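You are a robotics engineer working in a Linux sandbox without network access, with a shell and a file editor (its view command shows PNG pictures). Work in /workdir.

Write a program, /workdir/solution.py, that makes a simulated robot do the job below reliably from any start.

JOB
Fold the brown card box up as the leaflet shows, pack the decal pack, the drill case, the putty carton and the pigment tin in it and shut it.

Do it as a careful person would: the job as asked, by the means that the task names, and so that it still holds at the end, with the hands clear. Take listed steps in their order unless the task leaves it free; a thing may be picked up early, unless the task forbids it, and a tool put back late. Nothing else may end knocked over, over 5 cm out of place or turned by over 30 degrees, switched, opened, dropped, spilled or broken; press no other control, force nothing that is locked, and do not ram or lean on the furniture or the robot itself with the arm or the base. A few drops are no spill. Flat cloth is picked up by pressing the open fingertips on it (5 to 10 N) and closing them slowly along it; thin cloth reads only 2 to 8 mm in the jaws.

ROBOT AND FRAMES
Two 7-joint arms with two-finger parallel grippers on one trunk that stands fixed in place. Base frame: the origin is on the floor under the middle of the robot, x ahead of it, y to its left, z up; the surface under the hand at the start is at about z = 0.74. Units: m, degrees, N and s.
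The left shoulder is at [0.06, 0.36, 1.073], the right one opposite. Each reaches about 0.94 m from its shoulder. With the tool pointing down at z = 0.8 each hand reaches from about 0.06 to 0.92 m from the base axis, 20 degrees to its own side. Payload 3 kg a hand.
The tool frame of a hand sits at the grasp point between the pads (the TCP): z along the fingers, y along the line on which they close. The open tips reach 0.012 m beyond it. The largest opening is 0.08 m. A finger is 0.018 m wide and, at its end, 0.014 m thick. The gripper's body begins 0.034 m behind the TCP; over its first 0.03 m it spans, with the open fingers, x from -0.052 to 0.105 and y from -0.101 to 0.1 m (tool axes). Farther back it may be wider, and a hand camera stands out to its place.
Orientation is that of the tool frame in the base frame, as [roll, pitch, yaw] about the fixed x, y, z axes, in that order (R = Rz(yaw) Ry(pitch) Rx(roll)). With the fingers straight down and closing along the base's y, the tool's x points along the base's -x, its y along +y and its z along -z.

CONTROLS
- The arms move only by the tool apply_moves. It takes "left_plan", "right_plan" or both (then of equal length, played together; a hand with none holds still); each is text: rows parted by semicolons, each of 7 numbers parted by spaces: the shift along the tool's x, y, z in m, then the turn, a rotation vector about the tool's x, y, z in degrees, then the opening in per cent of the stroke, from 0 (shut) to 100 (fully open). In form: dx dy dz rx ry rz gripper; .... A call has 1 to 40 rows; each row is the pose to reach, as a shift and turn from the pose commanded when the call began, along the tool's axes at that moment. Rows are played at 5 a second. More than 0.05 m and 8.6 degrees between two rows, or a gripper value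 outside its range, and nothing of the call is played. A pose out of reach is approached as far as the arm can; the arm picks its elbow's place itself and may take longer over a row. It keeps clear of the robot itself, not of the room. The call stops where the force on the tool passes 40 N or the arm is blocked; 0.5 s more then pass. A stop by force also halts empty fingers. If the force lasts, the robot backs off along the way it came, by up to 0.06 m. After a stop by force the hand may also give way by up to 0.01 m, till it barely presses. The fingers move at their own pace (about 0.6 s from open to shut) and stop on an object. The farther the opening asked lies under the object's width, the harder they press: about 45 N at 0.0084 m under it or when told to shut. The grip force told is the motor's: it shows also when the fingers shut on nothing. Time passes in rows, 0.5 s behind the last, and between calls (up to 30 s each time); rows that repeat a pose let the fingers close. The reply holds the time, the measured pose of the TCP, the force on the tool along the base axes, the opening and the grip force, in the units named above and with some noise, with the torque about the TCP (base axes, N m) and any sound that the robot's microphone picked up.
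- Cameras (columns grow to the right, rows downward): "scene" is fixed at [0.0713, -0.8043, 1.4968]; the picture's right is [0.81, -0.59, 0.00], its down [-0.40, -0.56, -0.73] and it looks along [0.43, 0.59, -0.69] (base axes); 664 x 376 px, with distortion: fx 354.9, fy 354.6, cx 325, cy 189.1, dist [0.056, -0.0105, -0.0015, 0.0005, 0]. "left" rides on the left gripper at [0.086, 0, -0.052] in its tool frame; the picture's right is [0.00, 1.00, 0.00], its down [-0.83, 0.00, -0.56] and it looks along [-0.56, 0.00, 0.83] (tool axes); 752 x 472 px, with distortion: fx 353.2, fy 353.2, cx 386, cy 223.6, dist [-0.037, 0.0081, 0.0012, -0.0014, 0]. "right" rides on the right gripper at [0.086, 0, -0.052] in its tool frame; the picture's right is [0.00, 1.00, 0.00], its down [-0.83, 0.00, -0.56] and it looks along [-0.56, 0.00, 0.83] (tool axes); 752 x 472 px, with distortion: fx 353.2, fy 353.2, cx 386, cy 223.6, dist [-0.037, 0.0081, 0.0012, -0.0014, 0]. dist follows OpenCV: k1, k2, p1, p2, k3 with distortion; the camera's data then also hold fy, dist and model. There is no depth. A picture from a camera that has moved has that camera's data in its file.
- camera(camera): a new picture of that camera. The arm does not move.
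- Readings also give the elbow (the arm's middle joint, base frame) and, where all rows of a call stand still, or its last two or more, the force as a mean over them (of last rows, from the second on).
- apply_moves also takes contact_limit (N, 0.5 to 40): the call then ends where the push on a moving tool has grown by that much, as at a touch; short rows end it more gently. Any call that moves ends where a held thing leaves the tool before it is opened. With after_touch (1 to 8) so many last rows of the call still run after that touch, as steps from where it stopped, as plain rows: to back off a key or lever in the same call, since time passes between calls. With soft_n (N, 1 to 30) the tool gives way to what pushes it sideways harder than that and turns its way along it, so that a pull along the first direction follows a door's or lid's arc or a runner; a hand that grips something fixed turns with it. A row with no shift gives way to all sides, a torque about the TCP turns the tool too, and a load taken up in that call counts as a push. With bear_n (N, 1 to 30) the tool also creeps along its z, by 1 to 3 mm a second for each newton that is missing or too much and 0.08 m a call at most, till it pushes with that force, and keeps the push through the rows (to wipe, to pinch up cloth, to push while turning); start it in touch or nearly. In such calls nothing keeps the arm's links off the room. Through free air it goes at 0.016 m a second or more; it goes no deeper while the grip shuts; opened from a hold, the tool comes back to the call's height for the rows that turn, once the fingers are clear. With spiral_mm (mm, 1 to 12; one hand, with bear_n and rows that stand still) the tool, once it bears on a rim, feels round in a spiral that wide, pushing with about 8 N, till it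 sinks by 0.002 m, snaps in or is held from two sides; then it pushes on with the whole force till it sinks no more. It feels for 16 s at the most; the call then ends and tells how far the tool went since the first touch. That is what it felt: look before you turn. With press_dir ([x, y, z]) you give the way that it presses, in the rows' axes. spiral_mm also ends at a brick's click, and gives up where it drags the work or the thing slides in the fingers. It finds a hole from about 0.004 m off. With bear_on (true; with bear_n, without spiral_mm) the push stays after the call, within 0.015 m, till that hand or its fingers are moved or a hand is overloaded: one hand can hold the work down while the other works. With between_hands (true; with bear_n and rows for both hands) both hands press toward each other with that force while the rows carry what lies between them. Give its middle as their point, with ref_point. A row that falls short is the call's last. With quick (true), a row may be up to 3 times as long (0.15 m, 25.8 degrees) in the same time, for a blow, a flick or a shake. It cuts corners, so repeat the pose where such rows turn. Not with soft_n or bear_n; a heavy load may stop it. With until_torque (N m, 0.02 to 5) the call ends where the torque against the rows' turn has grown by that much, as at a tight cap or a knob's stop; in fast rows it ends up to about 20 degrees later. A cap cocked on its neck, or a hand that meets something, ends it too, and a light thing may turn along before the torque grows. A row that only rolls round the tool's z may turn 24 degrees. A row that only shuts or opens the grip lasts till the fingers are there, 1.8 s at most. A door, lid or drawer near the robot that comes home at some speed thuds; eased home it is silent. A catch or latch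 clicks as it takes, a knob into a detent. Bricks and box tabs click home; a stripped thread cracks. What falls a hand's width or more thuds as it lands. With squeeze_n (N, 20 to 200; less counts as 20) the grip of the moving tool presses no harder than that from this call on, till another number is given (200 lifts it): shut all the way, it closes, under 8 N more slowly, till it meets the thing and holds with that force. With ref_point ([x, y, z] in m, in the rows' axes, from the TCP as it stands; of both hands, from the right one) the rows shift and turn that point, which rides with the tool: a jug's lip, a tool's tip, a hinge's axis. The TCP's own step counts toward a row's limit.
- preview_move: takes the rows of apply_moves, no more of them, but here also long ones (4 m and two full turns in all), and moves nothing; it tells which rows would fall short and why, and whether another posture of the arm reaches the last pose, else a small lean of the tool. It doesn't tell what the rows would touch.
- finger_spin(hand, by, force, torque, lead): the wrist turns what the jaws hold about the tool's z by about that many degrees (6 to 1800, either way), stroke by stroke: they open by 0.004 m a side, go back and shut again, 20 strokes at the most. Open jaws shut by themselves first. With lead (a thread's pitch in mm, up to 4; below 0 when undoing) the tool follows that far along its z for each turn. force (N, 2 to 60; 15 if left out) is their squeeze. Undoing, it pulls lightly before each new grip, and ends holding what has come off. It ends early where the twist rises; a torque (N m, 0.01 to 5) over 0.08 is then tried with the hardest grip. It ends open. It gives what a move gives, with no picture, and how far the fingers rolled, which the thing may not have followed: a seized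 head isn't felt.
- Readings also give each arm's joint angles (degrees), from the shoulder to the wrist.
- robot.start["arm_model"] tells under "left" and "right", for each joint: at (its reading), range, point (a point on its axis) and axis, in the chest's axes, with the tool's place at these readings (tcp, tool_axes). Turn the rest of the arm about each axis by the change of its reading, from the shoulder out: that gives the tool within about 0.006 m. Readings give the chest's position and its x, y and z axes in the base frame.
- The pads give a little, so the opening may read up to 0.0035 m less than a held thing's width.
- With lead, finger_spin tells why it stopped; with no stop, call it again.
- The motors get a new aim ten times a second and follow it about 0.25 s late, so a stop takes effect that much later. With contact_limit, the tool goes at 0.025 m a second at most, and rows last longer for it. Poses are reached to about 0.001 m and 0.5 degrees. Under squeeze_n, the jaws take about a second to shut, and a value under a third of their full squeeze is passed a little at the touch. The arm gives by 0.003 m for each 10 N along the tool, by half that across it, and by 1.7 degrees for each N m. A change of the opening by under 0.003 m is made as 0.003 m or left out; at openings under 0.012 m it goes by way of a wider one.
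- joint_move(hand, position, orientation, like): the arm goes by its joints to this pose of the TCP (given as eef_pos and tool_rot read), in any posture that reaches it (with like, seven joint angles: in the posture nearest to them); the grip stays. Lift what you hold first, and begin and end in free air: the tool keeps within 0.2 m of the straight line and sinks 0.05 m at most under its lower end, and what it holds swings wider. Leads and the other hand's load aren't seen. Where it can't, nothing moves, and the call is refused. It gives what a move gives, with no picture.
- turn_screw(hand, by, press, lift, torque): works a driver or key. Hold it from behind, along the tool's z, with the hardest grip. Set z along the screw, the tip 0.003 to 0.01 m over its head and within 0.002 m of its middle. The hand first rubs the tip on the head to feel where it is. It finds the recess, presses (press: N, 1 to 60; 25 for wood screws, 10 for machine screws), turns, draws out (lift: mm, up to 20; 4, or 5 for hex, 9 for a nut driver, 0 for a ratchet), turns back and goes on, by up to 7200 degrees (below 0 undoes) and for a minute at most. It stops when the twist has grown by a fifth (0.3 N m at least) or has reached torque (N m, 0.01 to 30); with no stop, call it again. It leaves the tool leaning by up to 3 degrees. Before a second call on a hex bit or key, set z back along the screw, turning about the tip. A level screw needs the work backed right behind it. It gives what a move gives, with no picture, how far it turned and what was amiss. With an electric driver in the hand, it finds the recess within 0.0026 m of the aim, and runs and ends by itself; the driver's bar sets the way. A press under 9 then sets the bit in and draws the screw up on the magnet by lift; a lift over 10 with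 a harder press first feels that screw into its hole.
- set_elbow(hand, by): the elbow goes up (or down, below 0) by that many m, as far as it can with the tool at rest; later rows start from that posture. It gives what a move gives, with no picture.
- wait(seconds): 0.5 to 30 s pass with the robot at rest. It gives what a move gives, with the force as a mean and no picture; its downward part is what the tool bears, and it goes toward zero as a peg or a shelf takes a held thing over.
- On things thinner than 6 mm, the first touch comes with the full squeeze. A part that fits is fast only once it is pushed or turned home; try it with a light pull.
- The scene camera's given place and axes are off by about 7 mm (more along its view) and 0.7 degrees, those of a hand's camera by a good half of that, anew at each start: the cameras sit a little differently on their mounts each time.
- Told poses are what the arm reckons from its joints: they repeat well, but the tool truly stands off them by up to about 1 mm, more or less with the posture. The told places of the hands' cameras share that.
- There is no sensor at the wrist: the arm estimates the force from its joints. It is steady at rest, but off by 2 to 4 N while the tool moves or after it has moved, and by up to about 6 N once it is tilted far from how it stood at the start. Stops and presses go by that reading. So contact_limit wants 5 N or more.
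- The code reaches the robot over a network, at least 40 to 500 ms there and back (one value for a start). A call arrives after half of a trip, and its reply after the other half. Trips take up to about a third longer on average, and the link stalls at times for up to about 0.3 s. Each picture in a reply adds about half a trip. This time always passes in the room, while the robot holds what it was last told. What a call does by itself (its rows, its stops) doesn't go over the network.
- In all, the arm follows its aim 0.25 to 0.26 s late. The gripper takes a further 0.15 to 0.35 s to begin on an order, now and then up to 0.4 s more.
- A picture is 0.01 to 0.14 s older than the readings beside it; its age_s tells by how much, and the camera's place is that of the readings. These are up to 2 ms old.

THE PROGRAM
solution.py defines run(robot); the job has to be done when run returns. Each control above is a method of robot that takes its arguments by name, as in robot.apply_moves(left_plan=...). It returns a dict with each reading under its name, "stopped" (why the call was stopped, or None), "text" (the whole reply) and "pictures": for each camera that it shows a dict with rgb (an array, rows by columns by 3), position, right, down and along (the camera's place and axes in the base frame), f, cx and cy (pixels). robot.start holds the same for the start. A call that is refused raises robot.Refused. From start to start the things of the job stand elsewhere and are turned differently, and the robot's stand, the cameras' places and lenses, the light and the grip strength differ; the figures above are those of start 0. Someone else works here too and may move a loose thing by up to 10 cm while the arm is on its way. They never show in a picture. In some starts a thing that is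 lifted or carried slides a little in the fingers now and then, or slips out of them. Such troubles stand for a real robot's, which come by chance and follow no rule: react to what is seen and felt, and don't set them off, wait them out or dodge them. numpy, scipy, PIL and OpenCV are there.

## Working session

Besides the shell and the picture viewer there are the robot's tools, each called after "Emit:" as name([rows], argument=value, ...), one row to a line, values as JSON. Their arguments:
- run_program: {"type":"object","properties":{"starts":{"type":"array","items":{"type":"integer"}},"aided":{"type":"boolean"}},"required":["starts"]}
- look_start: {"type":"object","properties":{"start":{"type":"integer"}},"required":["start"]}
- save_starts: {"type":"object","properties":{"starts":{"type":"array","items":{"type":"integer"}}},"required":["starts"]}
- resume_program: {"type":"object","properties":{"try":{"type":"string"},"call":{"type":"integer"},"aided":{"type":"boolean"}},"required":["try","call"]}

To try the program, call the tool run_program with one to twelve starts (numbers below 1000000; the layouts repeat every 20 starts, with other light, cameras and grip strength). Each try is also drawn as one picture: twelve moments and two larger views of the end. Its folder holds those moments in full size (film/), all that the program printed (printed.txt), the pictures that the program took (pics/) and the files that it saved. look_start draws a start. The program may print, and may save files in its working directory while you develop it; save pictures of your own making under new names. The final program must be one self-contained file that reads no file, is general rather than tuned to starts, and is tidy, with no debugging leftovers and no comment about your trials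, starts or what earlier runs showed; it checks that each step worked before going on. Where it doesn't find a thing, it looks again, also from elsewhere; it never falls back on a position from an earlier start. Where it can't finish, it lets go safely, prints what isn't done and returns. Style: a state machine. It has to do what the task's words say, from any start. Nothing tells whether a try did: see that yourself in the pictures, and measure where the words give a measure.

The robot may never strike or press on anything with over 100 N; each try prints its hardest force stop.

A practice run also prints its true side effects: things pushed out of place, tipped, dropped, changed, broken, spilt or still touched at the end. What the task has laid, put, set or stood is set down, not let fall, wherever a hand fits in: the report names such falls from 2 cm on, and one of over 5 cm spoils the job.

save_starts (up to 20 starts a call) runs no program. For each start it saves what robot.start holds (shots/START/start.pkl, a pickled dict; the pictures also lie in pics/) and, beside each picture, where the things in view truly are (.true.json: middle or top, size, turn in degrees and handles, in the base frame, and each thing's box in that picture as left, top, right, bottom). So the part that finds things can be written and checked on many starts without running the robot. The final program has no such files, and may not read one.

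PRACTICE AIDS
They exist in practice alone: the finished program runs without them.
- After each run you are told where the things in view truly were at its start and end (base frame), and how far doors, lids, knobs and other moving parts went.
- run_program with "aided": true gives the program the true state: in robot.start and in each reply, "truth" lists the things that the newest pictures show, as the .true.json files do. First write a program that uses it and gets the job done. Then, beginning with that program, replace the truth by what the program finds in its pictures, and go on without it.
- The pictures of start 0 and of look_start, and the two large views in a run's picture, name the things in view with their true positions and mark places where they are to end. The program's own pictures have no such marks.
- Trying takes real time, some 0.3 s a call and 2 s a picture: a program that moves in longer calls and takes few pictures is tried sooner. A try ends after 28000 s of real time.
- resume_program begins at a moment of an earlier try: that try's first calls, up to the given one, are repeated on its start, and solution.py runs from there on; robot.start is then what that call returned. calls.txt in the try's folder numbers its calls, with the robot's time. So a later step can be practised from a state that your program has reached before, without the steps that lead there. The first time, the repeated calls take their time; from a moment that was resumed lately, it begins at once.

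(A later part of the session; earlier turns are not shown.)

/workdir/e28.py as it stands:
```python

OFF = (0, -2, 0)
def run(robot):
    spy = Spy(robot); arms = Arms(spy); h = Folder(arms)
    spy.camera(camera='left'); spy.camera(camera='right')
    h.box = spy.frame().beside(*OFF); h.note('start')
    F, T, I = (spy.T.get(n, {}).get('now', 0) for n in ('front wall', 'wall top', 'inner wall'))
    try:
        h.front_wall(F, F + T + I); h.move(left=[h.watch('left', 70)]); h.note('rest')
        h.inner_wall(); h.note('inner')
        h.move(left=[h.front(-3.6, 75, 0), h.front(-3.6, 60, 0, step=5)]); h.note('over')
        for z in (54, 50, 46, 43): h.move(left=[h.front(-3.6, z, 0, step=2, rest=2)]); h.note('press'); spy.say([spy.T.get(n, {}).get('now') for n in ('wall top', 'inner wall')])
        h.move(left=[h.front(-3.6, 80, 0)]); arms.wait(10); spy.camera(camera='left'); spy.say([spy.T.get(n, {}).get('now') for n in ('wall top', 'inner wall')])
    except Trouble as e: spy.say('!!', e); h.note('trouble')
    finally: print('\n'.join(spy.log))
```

```bash
cd /workdir && wc -l src/*.py e27.py e28.py && cat src/c_fold.py
```

```text
  199 src/a_motion.py
  173 src/b_view.py
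  409 src/c_fold.py
   99 src/d_plan.py
   71 src/dev.py
  182 src/e_card.py
  141 src/e_item.py
   96 src/e_look.py
  341 src/f_job.py
   56 e27.py
   15 e28.py
 1782 total


OUTWARD = {"left": -1, "right": 1}      # each hand's side of the box, along the box's y


def end_of(hand, yaw):
    """The end of the box that lies on this hand's side: -1 for the front, 1 for the lid."""
    return OUTWARD[hand] * (1 if cos(yaw) < 0 else -1)


class Folder:
    """The hand movements that fold the card. All places are in the frame of the box."""

    def __init__(self, arms):
        self.arms = arms
        self.move = arms.move
        self.box = None
        self.gripped = None     # where the left hand reckons the box to be while it grips the front wall

    # Holding and sliding the flat card

    def watch(self, hand, out, x=0, height=190, lean=-8):
        """The way from which a hand's camera looks at the box from that hand's end."""
        end = end_of(hand, self.box.yaw)
        return self.box.way((x, end * out, height), (0, end), (0, lean * end), gap=80, rest=1)

    def hold(self, hand, x, out, lean, force):
        """Sets both open fingertips on the card and bears on it."""
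        def at(height, push=0, **how):
            way = self.box.way((x, end * out, height), (0, end), (0, end * lean), (0, end * 9), gap=80, **how)
            way.point += push * self.arms.giving(hand, way.point)
            return way

        end, push = end_of(hand, self.box.yaw), force - 3
        self.move(**{hand: [at(70), at(22), at(6, step=8)]})
        idle = self.arms.force(hand)[2]
        self.move(**{hand: [at(2, step=1.4), at(3, push, step=3.2)]})
        for _ in range(3):
            missing = force - (self.arms.force(hand)[2] - idle)
            if abs(missing) < 4:
                return
            push += np.clip(missing, -10, 8)
            self.move(**{hand: [at(3, push, step=1.5)]})
        raise Trouble("the %s hand does not bear on the card" % hand)

    def let_go(self, hand):
        """The ways that take a hand off the card and up."""
        rise = TABLE + 90 - self.arms.aim[hand][0][2]
        return [self.arms.shifted(hand, (0, 0, 18), step=9), self.arms.shifted(hand, (0, 0, rise))] if rise > 18 else []

    def slide(self, hand, side, path):
        """Grips a side wall that stands and takes the card through these frames by it; a big turn takes two grips."""
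        def at(frame, height, gap, **how):
            return frame.way((side * 92, 0, height), (0, camera), gap=gap, **how)

        easy = np.array([-1, -OUTWARD[hand], 0])
        for part in np.array_split(path, 1 + (abs(path[-1].yaw - self.box.yaw) > 90)):
            camera = np.sign(part[len(part) // 2].axes[:, 1] @ easy)
            over = at(self.box, 110, 50)
            via = [Way(over.point, Frame(0, 0, 0).way((0, 0, 0), easy).axes)] * int(len(part) < len(path))
            self.move(**{hand: via + [over, at(self.box, 28, 50, step=25), at(self.box, 28, 0, rest=2)]}, squeeze_n=40)
            self.note('handle')
            if not 1.0 < self.arms.gap(hand) < 6:
                raise Trouble("the side wall is not in the fingers")
            self.move(**{hand: [at(frame, 30, 0) for frame in (self.box, *part)] + [at(part[-1], 28, 0, rest=1)]}, carrying=True)
            self.box = part[-1]
            self.note('slid')
            self.move(**{hand: [at(self.box, 28, 30, rest=1), at(self.box, 110, 30)]}, squeeze_n=200)

    # Getting a flat panel up by its edge

    def pad(self, crease, out, camera):
        """A function that gives the way with the outer pad's lower edge at (s, z) from a crease."""
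        crease, out = np.array(crease, float), np.array(out, float)

        def at(s, z, lean=2.2, gap=80, **how):
            return self.box.way((*(crease + s * out), z), camera, lean * out, gap / 2 * out, gap=gap, **how)
        return at

    def pad_off(self, hand, at, s, z):
        """How far the outer pad's lower edge is outward of and above (s, z)."""
        (point, axes), way = self.arms.pose(hand), at(s, z)
        out = unit(at(s + 1, z).point - way.point)
        edge = np.array([0, np.sign(out @ axes[:, 1]), 0])
        off = point + axes @ (edge * self.arms.gap(hand) / 2 + (0, 0, 12)) - way.point - way.axes @ (edge * 40 + (0, 0, 12))
        return off @ out, off[2]

    def feel_table(self, hand, at, s):
        """Touches the table with the outer pad. Gives the height to ask for that has the pad just clear of it."""
        self.move(**{hand: [at(s, 90), at(s, 16), at(s, 4, 3, step=6)]})
        lag = self.pad_off(hand, at, s, 4)[1]
        self.move(**{hand: [at(s, -2.8 - lag, 3, step=1.8)]})
        table = max(self.pad_off(hand, at, s, 0)[1], -0.8)
        self.note('lag %.1f table %.1f' % (lag, table))
        if table > 2.6:
            raise Trouble("the pad came down on something")
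        self.move(**{hand: [at(s, table + 0.6 - lag)]})
        return table + 0.6 - lag

    def side_crease(self, hand, side):
        """Gives a flat side wall a first bend: the back of a finger bears against its edge and lifts it."""
        def at(s, z, y=55, **how):
            return self.box.way((side * (91.5 + s), end * y, z), (0, end), (-2.5 * side, 0), (-14 * side, 0), gap=0, **how)

        end = end_of(hand, self.box.yaw)
        self.move(**{hand: [at(47, 150, 130, rest=1), at(47, 70, 130), at(47, 25), at(47, 7, step=6)]}, squeeze_n=200)
        lag = self.arms.tip(hand)[2] - TABLE - 7.6
        self.move(**{hand: [at(47, -lag, step=1.8)]})
        top = self.arms.tip(hand)[2] - TABLE - 0.6
        self.note('lag %.1f top %.1f' % (lag, top))
        if top > 14 or self.arms.gap(hand) > 3:
            raise Trouble("the fingers came down on something")
        low = min(top, 4.2) - 2.7 - lag
        self.move(**{hand: [at(47, low + 6), at(60, low + 6, step=7), at(60, low, step=3), at(47.5, low, step=2.6)]})
        self.note('pushed')
        self.move(**{hand: [at(53 * cos(a) - 5.5 - a / 9, low + 53 * sin(a)) for a in (2, 5, 9, 14, 20, 27, 34, 41)]})
        self.note('up')
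        self.move(**{hand: [at(48, 36), at(64, 40), at(64, 70, 130), at(40, 130, 130)]})
        self.note('rest')

    @staticmethod
    def swing(at, angle):
        """The way of a pad that has pushed a side wall up to this angle."""
        lean = np.interp(angle, (10, 23, 60, 125), (2.2, 5, 5, 14))
        if angle <= 90:
            return at(53 * cos(angle) + 1.5 * sin(angle) - np.interp(angle, (25, 60), (5, 3)), min(53 * sin(angle) - 7, 40.5), lean)
        return at(39 * cos(angle) - 1.5 * sin(angle), 1.5 + 39 * sin(angle) + 2.5 * cos(angle), lean)

    # The leaflet's steps 2 to 5: the tray

    def side_wall(self, hand, side, angle):
        """Folds a side wall that stands at this angle far over, so that it springs back to upright."""
        end = end_of(hand, self.box.yaw)
        at = self.pad((side * 91.5, end * 25), (side, 0), (0, end))
        low = np.clip(53 * sin(min(angle, 90)) - 9, 3, 17)
        self.move(**{hand: [at(63, 90), at(63, 25), at(61, low, step=12), at(50, low, step=6)]
                     + [self.swing(at, a) for a in (16, 23, 32, 41, 50, 60, 70, 80, 90, 102, 114, 125) if 53 * sin(a) > low + 7]})
        idle = self.arms.force(hand)
        for s, z in ((-29, 29), (-33, 24), (-36, 19.5), (-38, 15)):
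            self.move(**{hand: [at(s, z, 14, step=3)]})
            self.note('over')
            if np.linalg.norm(self.arms.force(hand) - idle) > 20:
                break
        self.arms.wait(4)
        self.note('held')
        self.move(**{hand: [at(-30, 30, 14), at(-12, 42, 12), at(16, 42, 6), at(16, 80)]})

    def ear(self, hand, side):
        """Sweeps an ear round with the inner finger and pinches it toward its side wall."""
        end = OUTWARD[hand]

        def at(x, y, z, gap, **how):
            return self.box.way((side * x, end * y, z), (0, end), gap=gap, **how)

        def on_ear(angle, z, off=1.5, **how):
            out = np.array([side * cos(np.clip(angle + 8, 33, 90)), end * sin(np.clip(angle + 8, 33, 90))])
            corner = (side * (91.5 - 46 * sin(angle) + off * cos(angle)), end * (68.3 + 46 * cos(angle) + off * sin(angle)), z)
            return self.box.way(corner, out, out * np.interp(angle, (50, 90), (5, 0)),
                                14 * side * end * np.array([-out[1], out[0]]) - 9 * out, gap=0, **how)

        ways = [on_ear(0, 80, 30), on_ear(0, 15, 28), on_ear(0, 15, step=9)]
        ways += [on_ear(angle, np.interp(angle, (50, 90), (15, 20))) for angle in np.linspace(8.2, 90, 11)]
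        ways += [at(78, 82, 20, 0), at(84, 82, 20, 48, rest=3), at(84, 70, 20, 48, step=6), at(78, 68, 20, 40, rest=1),
                 at(78, 50, 20, 40, step=9), at(78, 42, 20, 40, step=8), at(82, 40, 20, 15), at(87, 40, 20, 15)]
        self.move(**{hand: ways})
        self.arms.wait(3)
        self.note('pinched')
        self.move(**{hand: [at(85, 40, 20, 34), at(79, 40, 20, 34, rest=1), at(79, 40, 80, 34, step=20)]})

    def front(self, s, z, gap, lean=0, off=0, box=None, **how):
        """The left hand's way with a spot of its fingertips s outside the front crease; lean and off count outward."""
        return (box or self.box).way((0, -71.5 - s, z), (1, 0), (0, -lean), (0, -off), gap=gap, **how)

    def raise_edge(self):
        """Gives the flat inner wall a first bend: the outer pad bears against its edge and lifts it."""
        at = self.pad((0, -71.5), (0, -1), (1, 0))
        clear = self.feel_table("left", at, 119)
        self.move(left=[at(103, clear, step=2.8)]
                  + [at(s, clear + z) for s, z in ((102.5, 2.5), (101.7, 8), (100, 16), (97, 25), (92.5, 35), (87, 42))])
        self.note('lifted')
        self.move(left=[at(116, 42, step=15)])

    def front_wall(self, angle, slope):
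        """Pushes the inner wall up, grips it, swings the front wall up by it and rolls it over once.

        angle, slope: how steeply the front wall and the inner wall stand to begin with.
        """
        def on_wall(front, slope, reach, lean, gap, off=0, out=1.5, up=0, **how):
            return self.front(53.3 * cos(front) + reach * cos(slope) + out, 1.5 + 53.3 * sin(front) + reach * sin(slope) + up,
                              gap, lean, off, **how)

        def pushing(slope, back=0, up=0, **how):
            lean, below = np.interp(slope, (30, 60), (2.2, 15)), np.interp(slope, (50, 75), (18, 22))
            return on_wall(angle, slope, 56.5, lean, 80, 40, 1.5 + back - below * sin(lean), up - below * cos(lean), **how)

        first = np.clip(slope - 8, 20, 60)
        if slope < 28:
            self.raise_edge()
            angle = 2
        else:
            self.move(left=[pushing(first, 10, 80)])
        self.move(left=[pushing(first, 10, step=15), pushing(first, step=6)] + [pushing(a) for a in np.linspace(first, 75, 10)[1:]])
        self.note('pushed')
        self.move(left=[on_wall(angle, 75, 34.5, 15, gap - 16, gap / 2 - 2) for gap in (80, 64, 48, 32, 16)]
                  + [on_wall(angle, 75, 34.5, 15, 0, rest=3)])
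        self.note('gripped')
        if not 1.0 < self.arms.gap("left") < 6:
            raise Trouble("the inner wall is not in the fingers")
        self.move(left=[on_wall(front, slope, 36, 90 - slope, 0) for front, slope in np.linspace((angle, 75), (92, 110), 9)[1:]])
        self.arms.wait(1.5)
        self.note('swung')
        self.move(left=[on_wall(90, 110, 36, lean, 50, off) for lean, off in ((-20, 0), (-14, 3), (-7, 13), (0, 24))]
                  + [on_wall(90, slope, 36, 0, 50, 25, 0) for slope in np.linspace(123, 192, 7)])
        self.arms.wait(2.5)
        self.note('rolled')
        self.move(left=[self.front(s, z, 50, 0, 25, step=15) for s, z in ((-30, 72), (-13, 98), (40, 115))])

    def inner_wall(self):
        """Rolls the inner wall down inside, pinches it to the front wall and presses its tabs home."""
        way = self.front
        self.move(left=[way(72, 115, 46), way(72, 84, 46)]
                  + [way(s, z, 46, step=14) for s, z in ((38, 85), (13, 79), (-4, 68))]
                  + [way(-11, 56, 46, step=8), way(-16, 44, 52, step=7), way(-16, 32, 54, step=7),
                     way(-14, 22, 50, step=5), way(-10, 14, 42, step=5, rest=2)])
        self.note('down')
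        self.move(left=[way(-10, 14, 0), way(-6, 14, 0, step=2), way(-3.6, 14, 0, rest=3)], squeeze_n=200)
        self.note('shut')
        clicks = self.arms.heard.count("click")
        self.move(left=[way(-3.6, 14, 0, rest=4), way(-3.6, 10, 0, step=1)], squeeze_n=20)
        clicks += self.arms.heard.count("click")
        for height in (7, 5.5, 4, 2.5):
            self.note('more')
            if clicks >= 2 or self.arms.force("left")[2] > 31:
                break
            self.move(left=[way(-3.6, height, 0, step=1)])
            clicks += self.arms.heard.count("click")
        self.move(left=[way(-3.6, 12, 0, step=3), way(-3.6, 12, 30, rest=3), way(-3.6, 90, 30)], squeeze_n=200)
        return clicks

    # Steps 6 and 7: the lid

    def tray(self, pitch=0, **how):
        """The left hand's way that holds the front wall, the tray tipped forward on its front edge."""
        return self.front(1.5 - 5.1 * cos(pitch) + 36 * sin(pitch), 5.1 * sin(pitch) + 36 * cos(pitch), 0, pitch,
                          box=self.gripped, **how)

    def shift_tray(self, place, watching):
        """Slides the tray to a new place, while the right hand goes along to where it watches from."""
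        self.box = self.gripped = place
        self.move(left=[self.tray(step=14)], right=[watching("right")])

    def grip_tray(self):
        self.gripped = self.box
        self.move(left=[self.front(-3.6, 90, 36), self.front(-3.6, 36, 36, step=20), self.tray(rest=1)], squeeze_n=60)
        self.note('tray')
        if not 6 < self.arms.gap("left") < 13:
            raise Trouble("the front wall is not in the fingers")

    def lid_panel(self, crease, out, camera, flat):
        """Folds a wing or the flap: the outer finger gets under it, then the inner one holds the lid down.

        flat: it is pressed flat and so stays upright; else it keeps the spring that holds the lid shut.
        """
        crease, out = np.array(crease, float), np.array(out, float)

        def at(gap, lean, z=-3 if flat else 4.5, **how):
            return self.box.way((*(crease - 60 * out), z), camera, -lean * out, -(gap / 2 + 14) * out, gap=gap, **how)

        def hook(s, z, lean=20, **how):
            return self.box.way((*(crease + s * out), z), camera, lean * out, 40 * out, gap=80, **how)

        def top(s, z, lean, **how):
            return self.box.way((*(crease + s * out), z), camera, -lean * out, 13 * out, gap=26, **how)

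        self.move(left=[self.tray(8, step=2)], right=[hook(50, 55), hook(50, 25), hook(50, 7, step=7), hook(29, 7, step=8)])
        self.move(left=[self.tray(0, step=1.2)], right=[hook(31, 5.5, 14), hook(33, 4, 7), hook(34, 3, 1), at(80, 1, step=3)])
        over = [at(gap, np.interp(gap, (26, 34, 42, 50, 60, 72), (22, 23, 20, 14, 7, 2))) for gap in np.linspace(76.4, 26, 15)]
        if flat:
            self.move(right=over + [top(-22, 15, 14), top(-24, 12, 7), top(-28, 1, 2, step=3)])
            self.arms.wait(3)
            self.note('held')
            self.move(right=[top(-26, 20, 2, step=7), top(-20, 70, 0, step=14)])
        else:
            self.move(right=over[:9] + [at(44, 18.5, rest=2)])
            self.note('held')
            self.move(right=[at(54, 11), at(66, 5), at(78, 2, rest=1), at(78, 0, 70, step=16)])

    def wing(self, side):
        self.lid_panel((side * 87, 215), (side, 0), (0, 1), flat=True)

    def flap(self):
        self.lid_panel((0, 257), (0, 1), (1, 0), flat=False)

    def behind(self, y, z, lean=45, **how):
        """The right hand's way that leans out behind the lid, the lower edge of its fingertips at (y, z)."""
        return self.box.way((0, y, z), (0, 1), (0, lean), (0, -9), gap=30, **how)

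    @staticmethod
    def lid_spot(wall, lid, reach, off):
        """The spot reach along the lid and off its middle plane, for the angles of the back wall and the lid."""
        whole = wall + lid
        return (0, 71.5 + 53.5 * cos(wall) + reach * cos(whole) + off * sin(whole),
                1.5 + 53.5 * sin(wall) + reach * sin(whole) - off * cos(whole))

    def back_wall(self):
        """Tips the tray, gets under the lid and pushes the back wall upright."""
        def on_lid(wall, lid, reach):
            spot = self.lid_spot(wall, lid, reach, 1.5 + 9 * abs(sin(wall + lid + 45)))
            return self.box.way(spot, (0, 1), (0, 45), gap=30, step=20)

        self.move(right=[self.behind(300, 120, 20), self.behind(300, 70)])
        self.move(left=[self.tray(20, step=2.5)])
        self.move(right=[self.behind(208, 70, step=25)])
        self.move(left=[self.tray(0, step=2.5)])
        self.move(right=[on_lid(*pose) for pose in ((31, 19, 100), (42, 28, 100), (52, 36, 100), (60, 30, 65),
                                                    (70, 24, 35), (80, 20, 15), (91, 18, 8))])
        self.arms.wait(3)
        self.note('held')
        self.move(right=[self.behind(y, z, step=20) for y, z in ((110, 62), (150, 65), (230, 90))] + [self.behind(310, 120)])

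    def free_tray(self):
        """Lets go of the front wall and presses on its top, so that the tabs sit deep again."""
        press = self.front(-3.6, 57, 0, -6, step=3, rest=3)
        press.point += 31 * self.arms.giving("left", press.point)
        self.move(left=[self.arms.shifted("left", (0, 0, 0), gap=36, rest=2), self.front(-3.6, 68, 36)], squeeze_n=200)
        self.move(left=[self.front(-3.6, 68, 0, -6, rest=4), self.front(-3.6, 60, 0, -6), press])
        self.note('seated')
        self.move(left=[self.front(-3.6, 62, 0, -6, step=5), self.front(-3.6, 110, 0)])

    # Step 8: shutting

    def astride(self, wall, lid, reach, lean=45, **how):
        """The right hand's way with its front finger on the lid's outer face and its rear finger behind the back wall."""
        spot = self.lid_spot(wall, lid, reach, 1.5 + 7 * abs(sin(wall + lid + lean)))
        return self.box.way(spot, (1, 0), (0, lean), (0, -47), gap=80, **how)

    def ahead(self, y, z, off=0, **how):
        """The left hand's way that leans out over the front wall, its fingertips at (y, z)."""
        return self.box.way((0, y, z), (0, -1), (0, -38), (0, off), gap=50, **how)

    def on_flap(self, lid, flap, **how):
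        _, y, z = self.lid_spot(90, lid, 132, 0)
        whole = 90 + lid + flap
        return self.ahead(y + 23 * cos(whole) + 1.5 * sin(whole), z + 23 * sin(whole) - 1.5 * cos(whole), 9, **how)

    def shut(self):
        """The right hand brings the lid over and backs the box; the left one steadies it, then tucks the flap in."""
        ahead, astride = self.ahead, self.astride
        self.move(left=[ahead(-80, 110), ahead(-72, 72), ahead(-72, 59, step=5), ahead(-71, 49, step=2)],
                  right=[astride(34, 0, 210), astride(34, 0, 122), astride(38, 0, 122)])
        self.note('steady')
        self.move(right=[astride(*pose, step=20) for pose in ((45, 2, 118), (60, 6, 108), (75, 10, 96), (84, 20, 85),
                                                              (86, 35, 76), (87, 45, 72))])
        self.note('132')
        self.move(left=[ahead(-73, 59, step=4), ahead(-115, 62, step=16), ahead(-130, 150, step=30)])
        self.move(right=[astride(90, 60, 70, step=10)])
        self.note('150')
        self.move(left=[ahead(-76, 145), self.on_flap(60, 55, step=8)] + [self.on_flap(60, a) for a in (66, 77, 88, 98, 106, 112)])
        self.note('bent')
        self.move(left=[self.on_flap(lid, flap) for lid, flap in ((63, 112), (66, 112), (69, 112), (71, 110), (73, 110))],
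                  right=[astride(90, *pose) for pose in ((63, 70.5, 43), (66, 71, 41), (69, 72, 38), (71, 72.5, 36), (73, 73, 35))])
        self.note('lowered')
        self.move(left=[ahead(-73, 68, step=3), ahead(-97, 72, step=10), ahead(-120, 110)])
        self.move(right=[astride(90, *pose, step=4) for pose in ((80, 78, 27), (92.5, 82, 16))])
        self.arms.wait(2)
        self.note('shut')
        self.move(right=[self.arms.shifted("right", (0, 3, 10), step=3), self.arms.shifted("right", (0, 10, 90), step=25)])

    def press_lid(self):
        """Pushes the lid's front edge, and with it the flap, all the way down."""
        def at(z, **how):
            return self.box.way((0, -42, z), (0, -1), gap=50, **how)

        self.move(left=[at(110), at(72, step=15), at(50, step=3, rest=2)])
        self.note('pressed')
        self.move(left=[at(60, step=5), at(120)])

    # Packing. A grip is a frame with the TCP over its origin and the hand's camera toward its x.

    def take(self, grip, height, width, slack):
        """Grips a thing with the fingertips at this height and lifts it."""
        def at(z, **how):
            return grip.way((0, 0, z), (1, 0), **how)

        self.move(left=[at(110, gap=width + slack), at(height + 22), at(height + 14, step=8)])
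        self.move(left=[at(height, step=4)], contact_limit=12)
        self.move(left=[at(height, gap=0)], squeeze_n=30)
        self.note('taken')
        if not min(width, 18) - 4 < self.arms.gap("left") < width + 3:
            raise Trouble("nothing of the right width is in the fingers")
        self.move(left=[at(height + 14, step=7), at(100, step=25)], carrying=True)

    def set_down(self, grip, height):
        """Lowers the held thing till the fingertips are at this height or it touches down, and lets go of it."""
        def at(z, **how):
            return grip.way((0, 0, z), (1, 0), **how)

        self.move(left=[at(110, step=35), at(64, step=25)], carrying=True)
        try:
            self.move(left=[at(height, step=5)], carrying=True, contact_limit=15)
        except Trouble:
            if self.arms.tip("left")[2] > TABLE + height + 9:
                raise
        self.note('set')
        self.move(left=[self.arms.shifted("left", (0, 0, 0), gap=min(80, self.arms.gap("left") + 8.5), rest=1),
                        at(64, step=20), at(130)], squeeze_n=200)

    def note(self, tag):
        self.arms.robot.show(tag, self.arms, self.box)
```

```bash
cd /workdir && cat src/f_job.py
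```

```text
LID_STEPS = ("wing", "flap", "back wall")
# The least angles at which panels count as folded.
LEAST = {"side crease": 8, "side wall": 77, "back ear": 72, "front ear": 72, "wing": 72, "flap": 30, "back wall": 25}
# Where the left and the right hand look down on the table from.
SURVEYS = [((555, 170), (555, -230)), ((480, 60), (480, -400)), ((640, 260), (640, -140))]


class Job:
    """The state machine: each state is a method that gives the name of the next state."""

    def __init__(self, robot):
        self.robot = robot
        self.arms = Arms(robot)
        self.hands, self.eyes = Folder(self.arms), Eyes(robot, self.arms)
        self.todo = STEPS + [(name, 0) for name in ITEMS] + [("lid", 0), ("lid press", 0)]
        self.done, self.tries, self.tried = [], Counter(), False
        self.table, self.views = None, []
        self.opener, self.holder, self.clicks = "right", None, 0
        self.load, self.slots = None, {}

    def run(self):
        state, troubles = "survey", 0
        while state != "end":
            try:
                state = getattr(self, state)()
            except (Trouble, self.robot.Refused) as trouble:
                print("%s: %s" % (state, trouble))
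                troubles += 1
                state = "end" if state == "leave" else "back_off" if troubles < 25 else "leave"
        if self.todo:
            print("Not done: " + ", ".join(dict.fromkeys(name for name, _ in self.todo)))
        else:
            print("The box is folded, packed and shut.")

    @property
    def box(self):
        return self.hands.box

    @property
    def worker(self):
        """The hand that does the step at hand."""
        if len(self.done) < 2:
            return self.opener
        return "right" if self.todo[0][0] in ("side crease", "side wall", "back ear") + LID_STEPS else "left"

    @property
    def slope(self):
        """How steeply the inner wall stands."""
        return sum(self.eyes.angles[key] for key in family(("front wall", 0)))

    def move(self, hand, ways, **options):
        self.arms.move(**{hand: ways}, **options)

    # Looking

    def look(self, *hands):
        for hand in hands:
            if self.arms.tip(hand)[2] > TABLE + 155:
                self.arms.untwist(hand)
        self.arms.settle(*hands)
        self.views = self.eyes.look(*hands, carrying=bool(self.load))
        return self.views

    def locate(self, views, widely=False):
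        """Finds the box in these pictures and reads the panels that the last try may have moved."""
        find = self.eyes.search if widely else self.eyes.locate
        box = find(views, self.box, outcome(self.todo[0]) if self.tried else {})
        self.hands.box = box or self.box
        return bool(box)

    def sight(self):
        return self.eyes.sight(self.views, self.box, self.table)

    def watching(self, hand):
        """The way from which a hand looks at the step at hand."""
        name, side = self.todo[0]
        if ("back wall", 0) in self.done or name == "back wall" and self.tried:
            return self.hands.watch(hand, 60) if hand == "left" else self.hands.astride(34, 0, 240)
        if name in LID_STEPS:
            return self.hands.watch(hand, 250, height=160) if hand == "right" else self.hands.watch(hand, 70)
        if name == "side crease" and hand == self.worker:
            return self.hands.watch(hand, 120, 70 * side)
        return self.hands.watch(hand, 70, 40 * side) if hand == self.worker else self.hands.watch(hand, 190, height=170, lean=8)

    def watch(self, hand):
        """Has one hand look at the box; tells whether it lies about where it did."""
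        self.move(hand, [self.watching(hand)], roughly=True)
        return self.locate(self.look(hand))

    def stand_back(self):
        """Takes both hands off the box and up to where they see it."""
        self.arms.move(**{hand: self.hands.let_go(hand) + [self.watching(hand)] for hand in HANDS}, roughly=True)
        self.holder = None

    def overview(self, spots):
        """Has the left hand, or both, look down from high over these spots."""
        ways = {hand: [self.arms.shifted(hand, (0, 0, max(0, TABLE + 350 - self.arms.aim[hand][0][2]))),
                       BASE.way((*spot, 460), (-1, 0), (34, 0), gap=80, rest=1)] for hand, spot in zip(HANDS, spots)}
        self.arms.move(**ways, roughly=True)
        return self.look(*ways)

    def seek(self, name):
        """Finds a thing to pack and looks at it from close by."""
        lookouts = [spots[:1] for spots in SURVEYS] + [[(self.box.x, self.box.y + 60)], 90, 180, 250]
        for _ in range(12):
            thing = self.eyes.things.get(name)
            if thing:
                over = Frame(thing.frame.x, thing.frame.y, 135) if thing.solid.round else handy(thing.frame)
                self.move("left", [over.way((0, 0, 140), (1, 0), gap=60, rest=1)], roughly=True)
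            elif not lookouts:
                break
            elif isinstance(lookout := lookouts.pop(0), list):
                self.overview(lookout)
            elif self.eyes.store:
                over = Frame(self.eyes.store.x, self.eyes.store.y, lookout)
                self.move("left", [over.way((40, 0, 200), (1, 0), gap=80, rest=1)], roughly=True)
            self.look("left")
            if name not in self.sight():
                self.eyes.things.pop(name, None)
            elif thing and self.eyes.things[name].frame.near(thing.frame, 25):
                return self.eyes.things[name]
        raise Trouble("the %s is not to be seen" % name)

    def made(self, step):
        """Whether the last pictures show a step done."""
        (name, side), angles = step, self.eyes.angles
        front, lid = angles["front wall", 0], angles["back wall", 0] + angles["lid", 0]
        if name in ITEMS:
            if name not in self.slots or name not in self.sight():
                return False
            thing = self.eyes.things[name]
            return thing.frame.near(self.box.beside(*self.slots[name]), 12) and body_room(*thing, [], self.box) > -4
        if name == "front wall":
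            return front > 33 and self.slope > 78
        if name == "inner wall":
            return front > 83 and angles["inner wall", 0] > 60 and (self.clicks >= 2 or self.tries[step] > 1)
        if name.startswith("lid"):
            return lid > (155 if name == "lid" else 173)
        return angles[("side wall", side) if name == "side crease" else step] > LEAST[name]

    # The states

    def survey(self):
        """Finds the flat blank and maps the table."""
        seen = [self.eyes.view(self.robot.start["pictures"][hand], hand)
                for hand in HANDS if hand in self.robot.start["pictures"] and not self.views]
        for spots in SURVEYS:
            seen += self.overview(spots)
            self.hands.box, score = max((find_blank([view]) for view in self.views), key=lambda found: found[1])
            if score > 0.6 and self.locate(self.views):
                self.table = Table(seen, self.box)
                self.sight()
                self.choose_opener()
                return "find_box"
        raise Trouble("the flat box is not to be seen")

    def choose_opener(self):
        self.opener, side = first_wall(self.table, self.box)
        self.todo[:4] = [(name, side * each) for name, each in STEPS[:4]]

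    def find_box(self):
        """Looks at the box with both hands clear of it, and from farther up where it is not as expected."""
        self.stand_back()
        if self.locate(self.look(*HANDS)):
            return "check"
        self.tries["search"] += 1
        if not (self.locate(self.views, widely=True) or any(self.locate(self.overview(spots), widely=True) for spots in SURVEYS)):
            raise Trouble("the box is not to be seen")
        if not self.done and not self.tried:
            self.choose_opener()
        return "find_box" if self.tries["search"] < 10 else "leave"

    def check(self):
        """Sees whether the step that was tried has worked, and goes on to the next one or tries again."""
        step = self.todo[0]
        if self.tried and self.made(step):
            self.done.append(self.todo.pop(0))
            if not step[0].startswith("side"):
                self.eyes.angles |= {key: angle for key, (angle, low, high) in outcome(step).items() if high - low > 20}
        elif self.tried and len(self.views) < 2 and step[0] not in ITEMS:
            return "find_box"
        elif self.tried and (step[0] == "inner wall" and self.slope < 125 or step[0] == "lid press" and not self.made(self.done[-1])):
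            self.todo.insert(0, self.done.pop())
        self.tried = False
        if not self.todo:
            return "leave"
        self.tries[self.todo[0]] += 1
        name = self.todo[0][0]
        if self.tries[self.todo[0]] > 7:
            return "leave"
        return "pick" if name in ITEMS else "shut" if name.startswith("lid") else "grip" if name in LID_STEPS else "place"

    def place(self):
        """Slides the card to where the hands have room for the step."""
        walls = [side for name, side in self.done if name == "side wall"]
        place = walls and self.tries["slide", self.todo[0]] < 3 and work_place(self.table, self.box, self.todo)
        if not place:
            return "hold"
        self.tries["slide", self.todo[0]] += 1
        hand, side, path = slide_plan(self.table, self.box, place, walls)
        other = OTHER[hand]
        self.stand_back()
        away = -OUTWARD[other]
        aside = max(away * frame.to_base((side * 92, 0, 0))[1] for frame in path + [self.box]) + 290
        self.move(other, [BASE.way((480, away * aside, 230), (0, away), gap=80)], roughly=True)
        self.hands.slide(hand, side, path)
        self.tries[self.todo[0]] -= 1
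        return "find_box"

    def hold(self):
        """Has the idle hand hold the card down, and looks where it then lies."""
        (name, side), worker, holder = self.todo[0], self.worker, OTHER[self.worker]
        if self.holder == worker:
            self.stand_back()
            if not self.locate(self.look(*HANDS)):
                return "find_box"
        if self.holder != holder:
            self.hands.hold(holder, *((side * (22 if self.done else -30), 59, 23, 28) if name == "side crease" else (0, 150, 15, 26)
                                      if name in ("side wall", "back ear") else (0, 205, 15, 21)))
            self.holder = holder
            if not self.watch(worker):
                return "find_box"
        return "fold"

    def grip(self):
        """Takes the tray by its front wall and brings it to where the lid can be worked."""
        place = work_place(self.table, self.box, self.todo)
        if self.holder != "left" or place:
            if self.holder != "left":
                self.hands.grip_tray()
                self.holder = "left"
            self.move("right", self.hands.let_go("right") + [self.watching("right")], roughly=True)
            if place:
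                self.hands.shift_tray(place, self.watching)
            if not self.locate(self.look("right")):
                raise Trouble("the lid is not where the grip should have it")
        return "fold"

    def fold(self):
        """Folds one panel, then looks at it."""
        (name, side), worker, hands = self.todo[0], self.worker, self.hands
        self.tried = True
        if name == "side crease":
            hands.side_crease(worker, side)
        elif name == "side wall":
            hands.side_wall(worker, side, self.eyes.angles["side wall", side])
        elif name.endswith("ear"):
            hands.ear(worker, side)
        elif name == "front wall":
            hands.front_wall(self.eyes.angles["front wall", 0], self.slope)
        elif name == "inner wall":
            self.clicks += hands.inner_wall()
        elif name == "wing":
            hands.wing(side)
        elif name == "flap":
            hands.flap()
        else:
            hands.back_wall()
            hands.free_tray()
        return "check" if name not in ("side crease", "side wall", "back wall") and self.watch(worker) else "find_box"

    def pick(self):
        """Grips a thing and lifts it. One that lies too close to another is first moved aside."""
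        name = self.todo[0][0]
        thing = self.seek(name)
        solid, others = thing.solid, [other for other in self.eyes.things.values() if other is not thing]
        room, grip, along, slack = best_grip(thing, others, self.box)
        height = solid.support + solid.height - 8
        if in_box(self.box, thing.frame) and (room < -1 or self.made(self.todo[0])):
            self.done.append(self.todo.pop(0))
            return "find_box"
        spot = room < 0.5 and solid.length < 70 and free_spot(thing, others, self.box, self.table)
        if spot:
            grip = handy(thing.frame.beside(0, 0, 90))
            self.load = Load(Frame(spot.x, spot.y, grip.yaw), height, 0)
            self.hands.take(grip, height, solid.length, 10)
            self.eyes.things[name] = Thing(spot, solid)
            self.unload()
            return "check"
        self.load = Load(grip, height, along)
        self.hands.take(grip, height, solid.width, slack)
        return "put"

    def put(self):
        """Carries the thing over the box, makes sure that this is still there, and sets the thing down in it."""
        name, before = self.todo[0][0], self.box
        others = [thing for each, thing in self.eyes.things.items() if each != name and in_box(self.box, thing.frame)]
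        slot = free_slot(name, self.load.along, others, self.box)
        grip = slot.beside(self.load.along, 0)
        self.move("left", [grip.way((0, 0, 130), (1, 0), step=35, rest=1)], carrying=True)
        if not self.locate(self.look("left")) or not self.box.near(before, 7):
            raise Trouble("the box has been moved")
        self.hands.box = before
        self.slots[name], self.tried = before.from_base(slot.origin)[:2], True
        self.hands.set_down(grip, FLOOR + ITEMS[name].size[2] - 8)
        self.eyes.things[name], self.load = Thing(slot, Solid(name, FLOOR)), None
        return "check" if self.watch("left") else "find_box"

    def shut(self):
        """Brings the lid over and tucks its flap in, or presses it home."""
        self.tried = True
        if self.todo[0][0] == "lid":
            self.hands.shut()
        else:
            self.hands.press_lid()
        return "find_box"

    def unload(self):
        """Sets what the left hand holds down where it came from or was meant to go."""
        load, self.load = self.load, None
        if load and self.arms.gap("left") > 10 and self.arms.reading["left_finger_force"] > 8:
            self.arms.settle("left")
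            self.move("left", [self.arms.shifted("left", (0, 0, TABLE + 120 - self.arms.tip("left")[2]), step=15)], carrying=True)
            self.hands.set_down(load.grip, load.height)

    def clear_hands(self):
        """Opens the fingers a little and draws each hand back and up, the one that holds the box last."""
        crowded = "other arm" in self.arms.heard
        self.unload()
        for hand in sorted(HANDS, key=lambda each: each == self.holder) * 2:
            self.arms.settle(hand)
            point, axes = self.arms.aim[hand]
            if point[2] < TABLE + 120:
                toward = (self.arms.tip(OTHER[hand]) - point) * (1, 1, 0)
                back = np.array([0, 0, 1]) if axes[:, 2] @ toward < 0 else -axes[:, 2]
                slack = 30 if self.todo and self.todo[0][0] == "front wall" else 12
                self.move(hand, [Way(point, axes, min(80, self.arms.gap(hand) + slack), rest=2), Way(point + 20 * back, axes, step=7),
                                 Way(point + 80 * back, axes, step=20)], roughly=True, squeeze_n=200)
        self.holder = None
        if crowded:
            self.arms.move(**{hand: [self.arms.shifted(hand, (0, -100 * OUTWARD[hand], 0), step=25)] for hand in HANDS}, roughly=True)

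    def back_off(self):
        self.clear_hands()
        return "find_box" if self.table else "survey"

    def leave(self):
        self.clear_hands()
        return "end"
```

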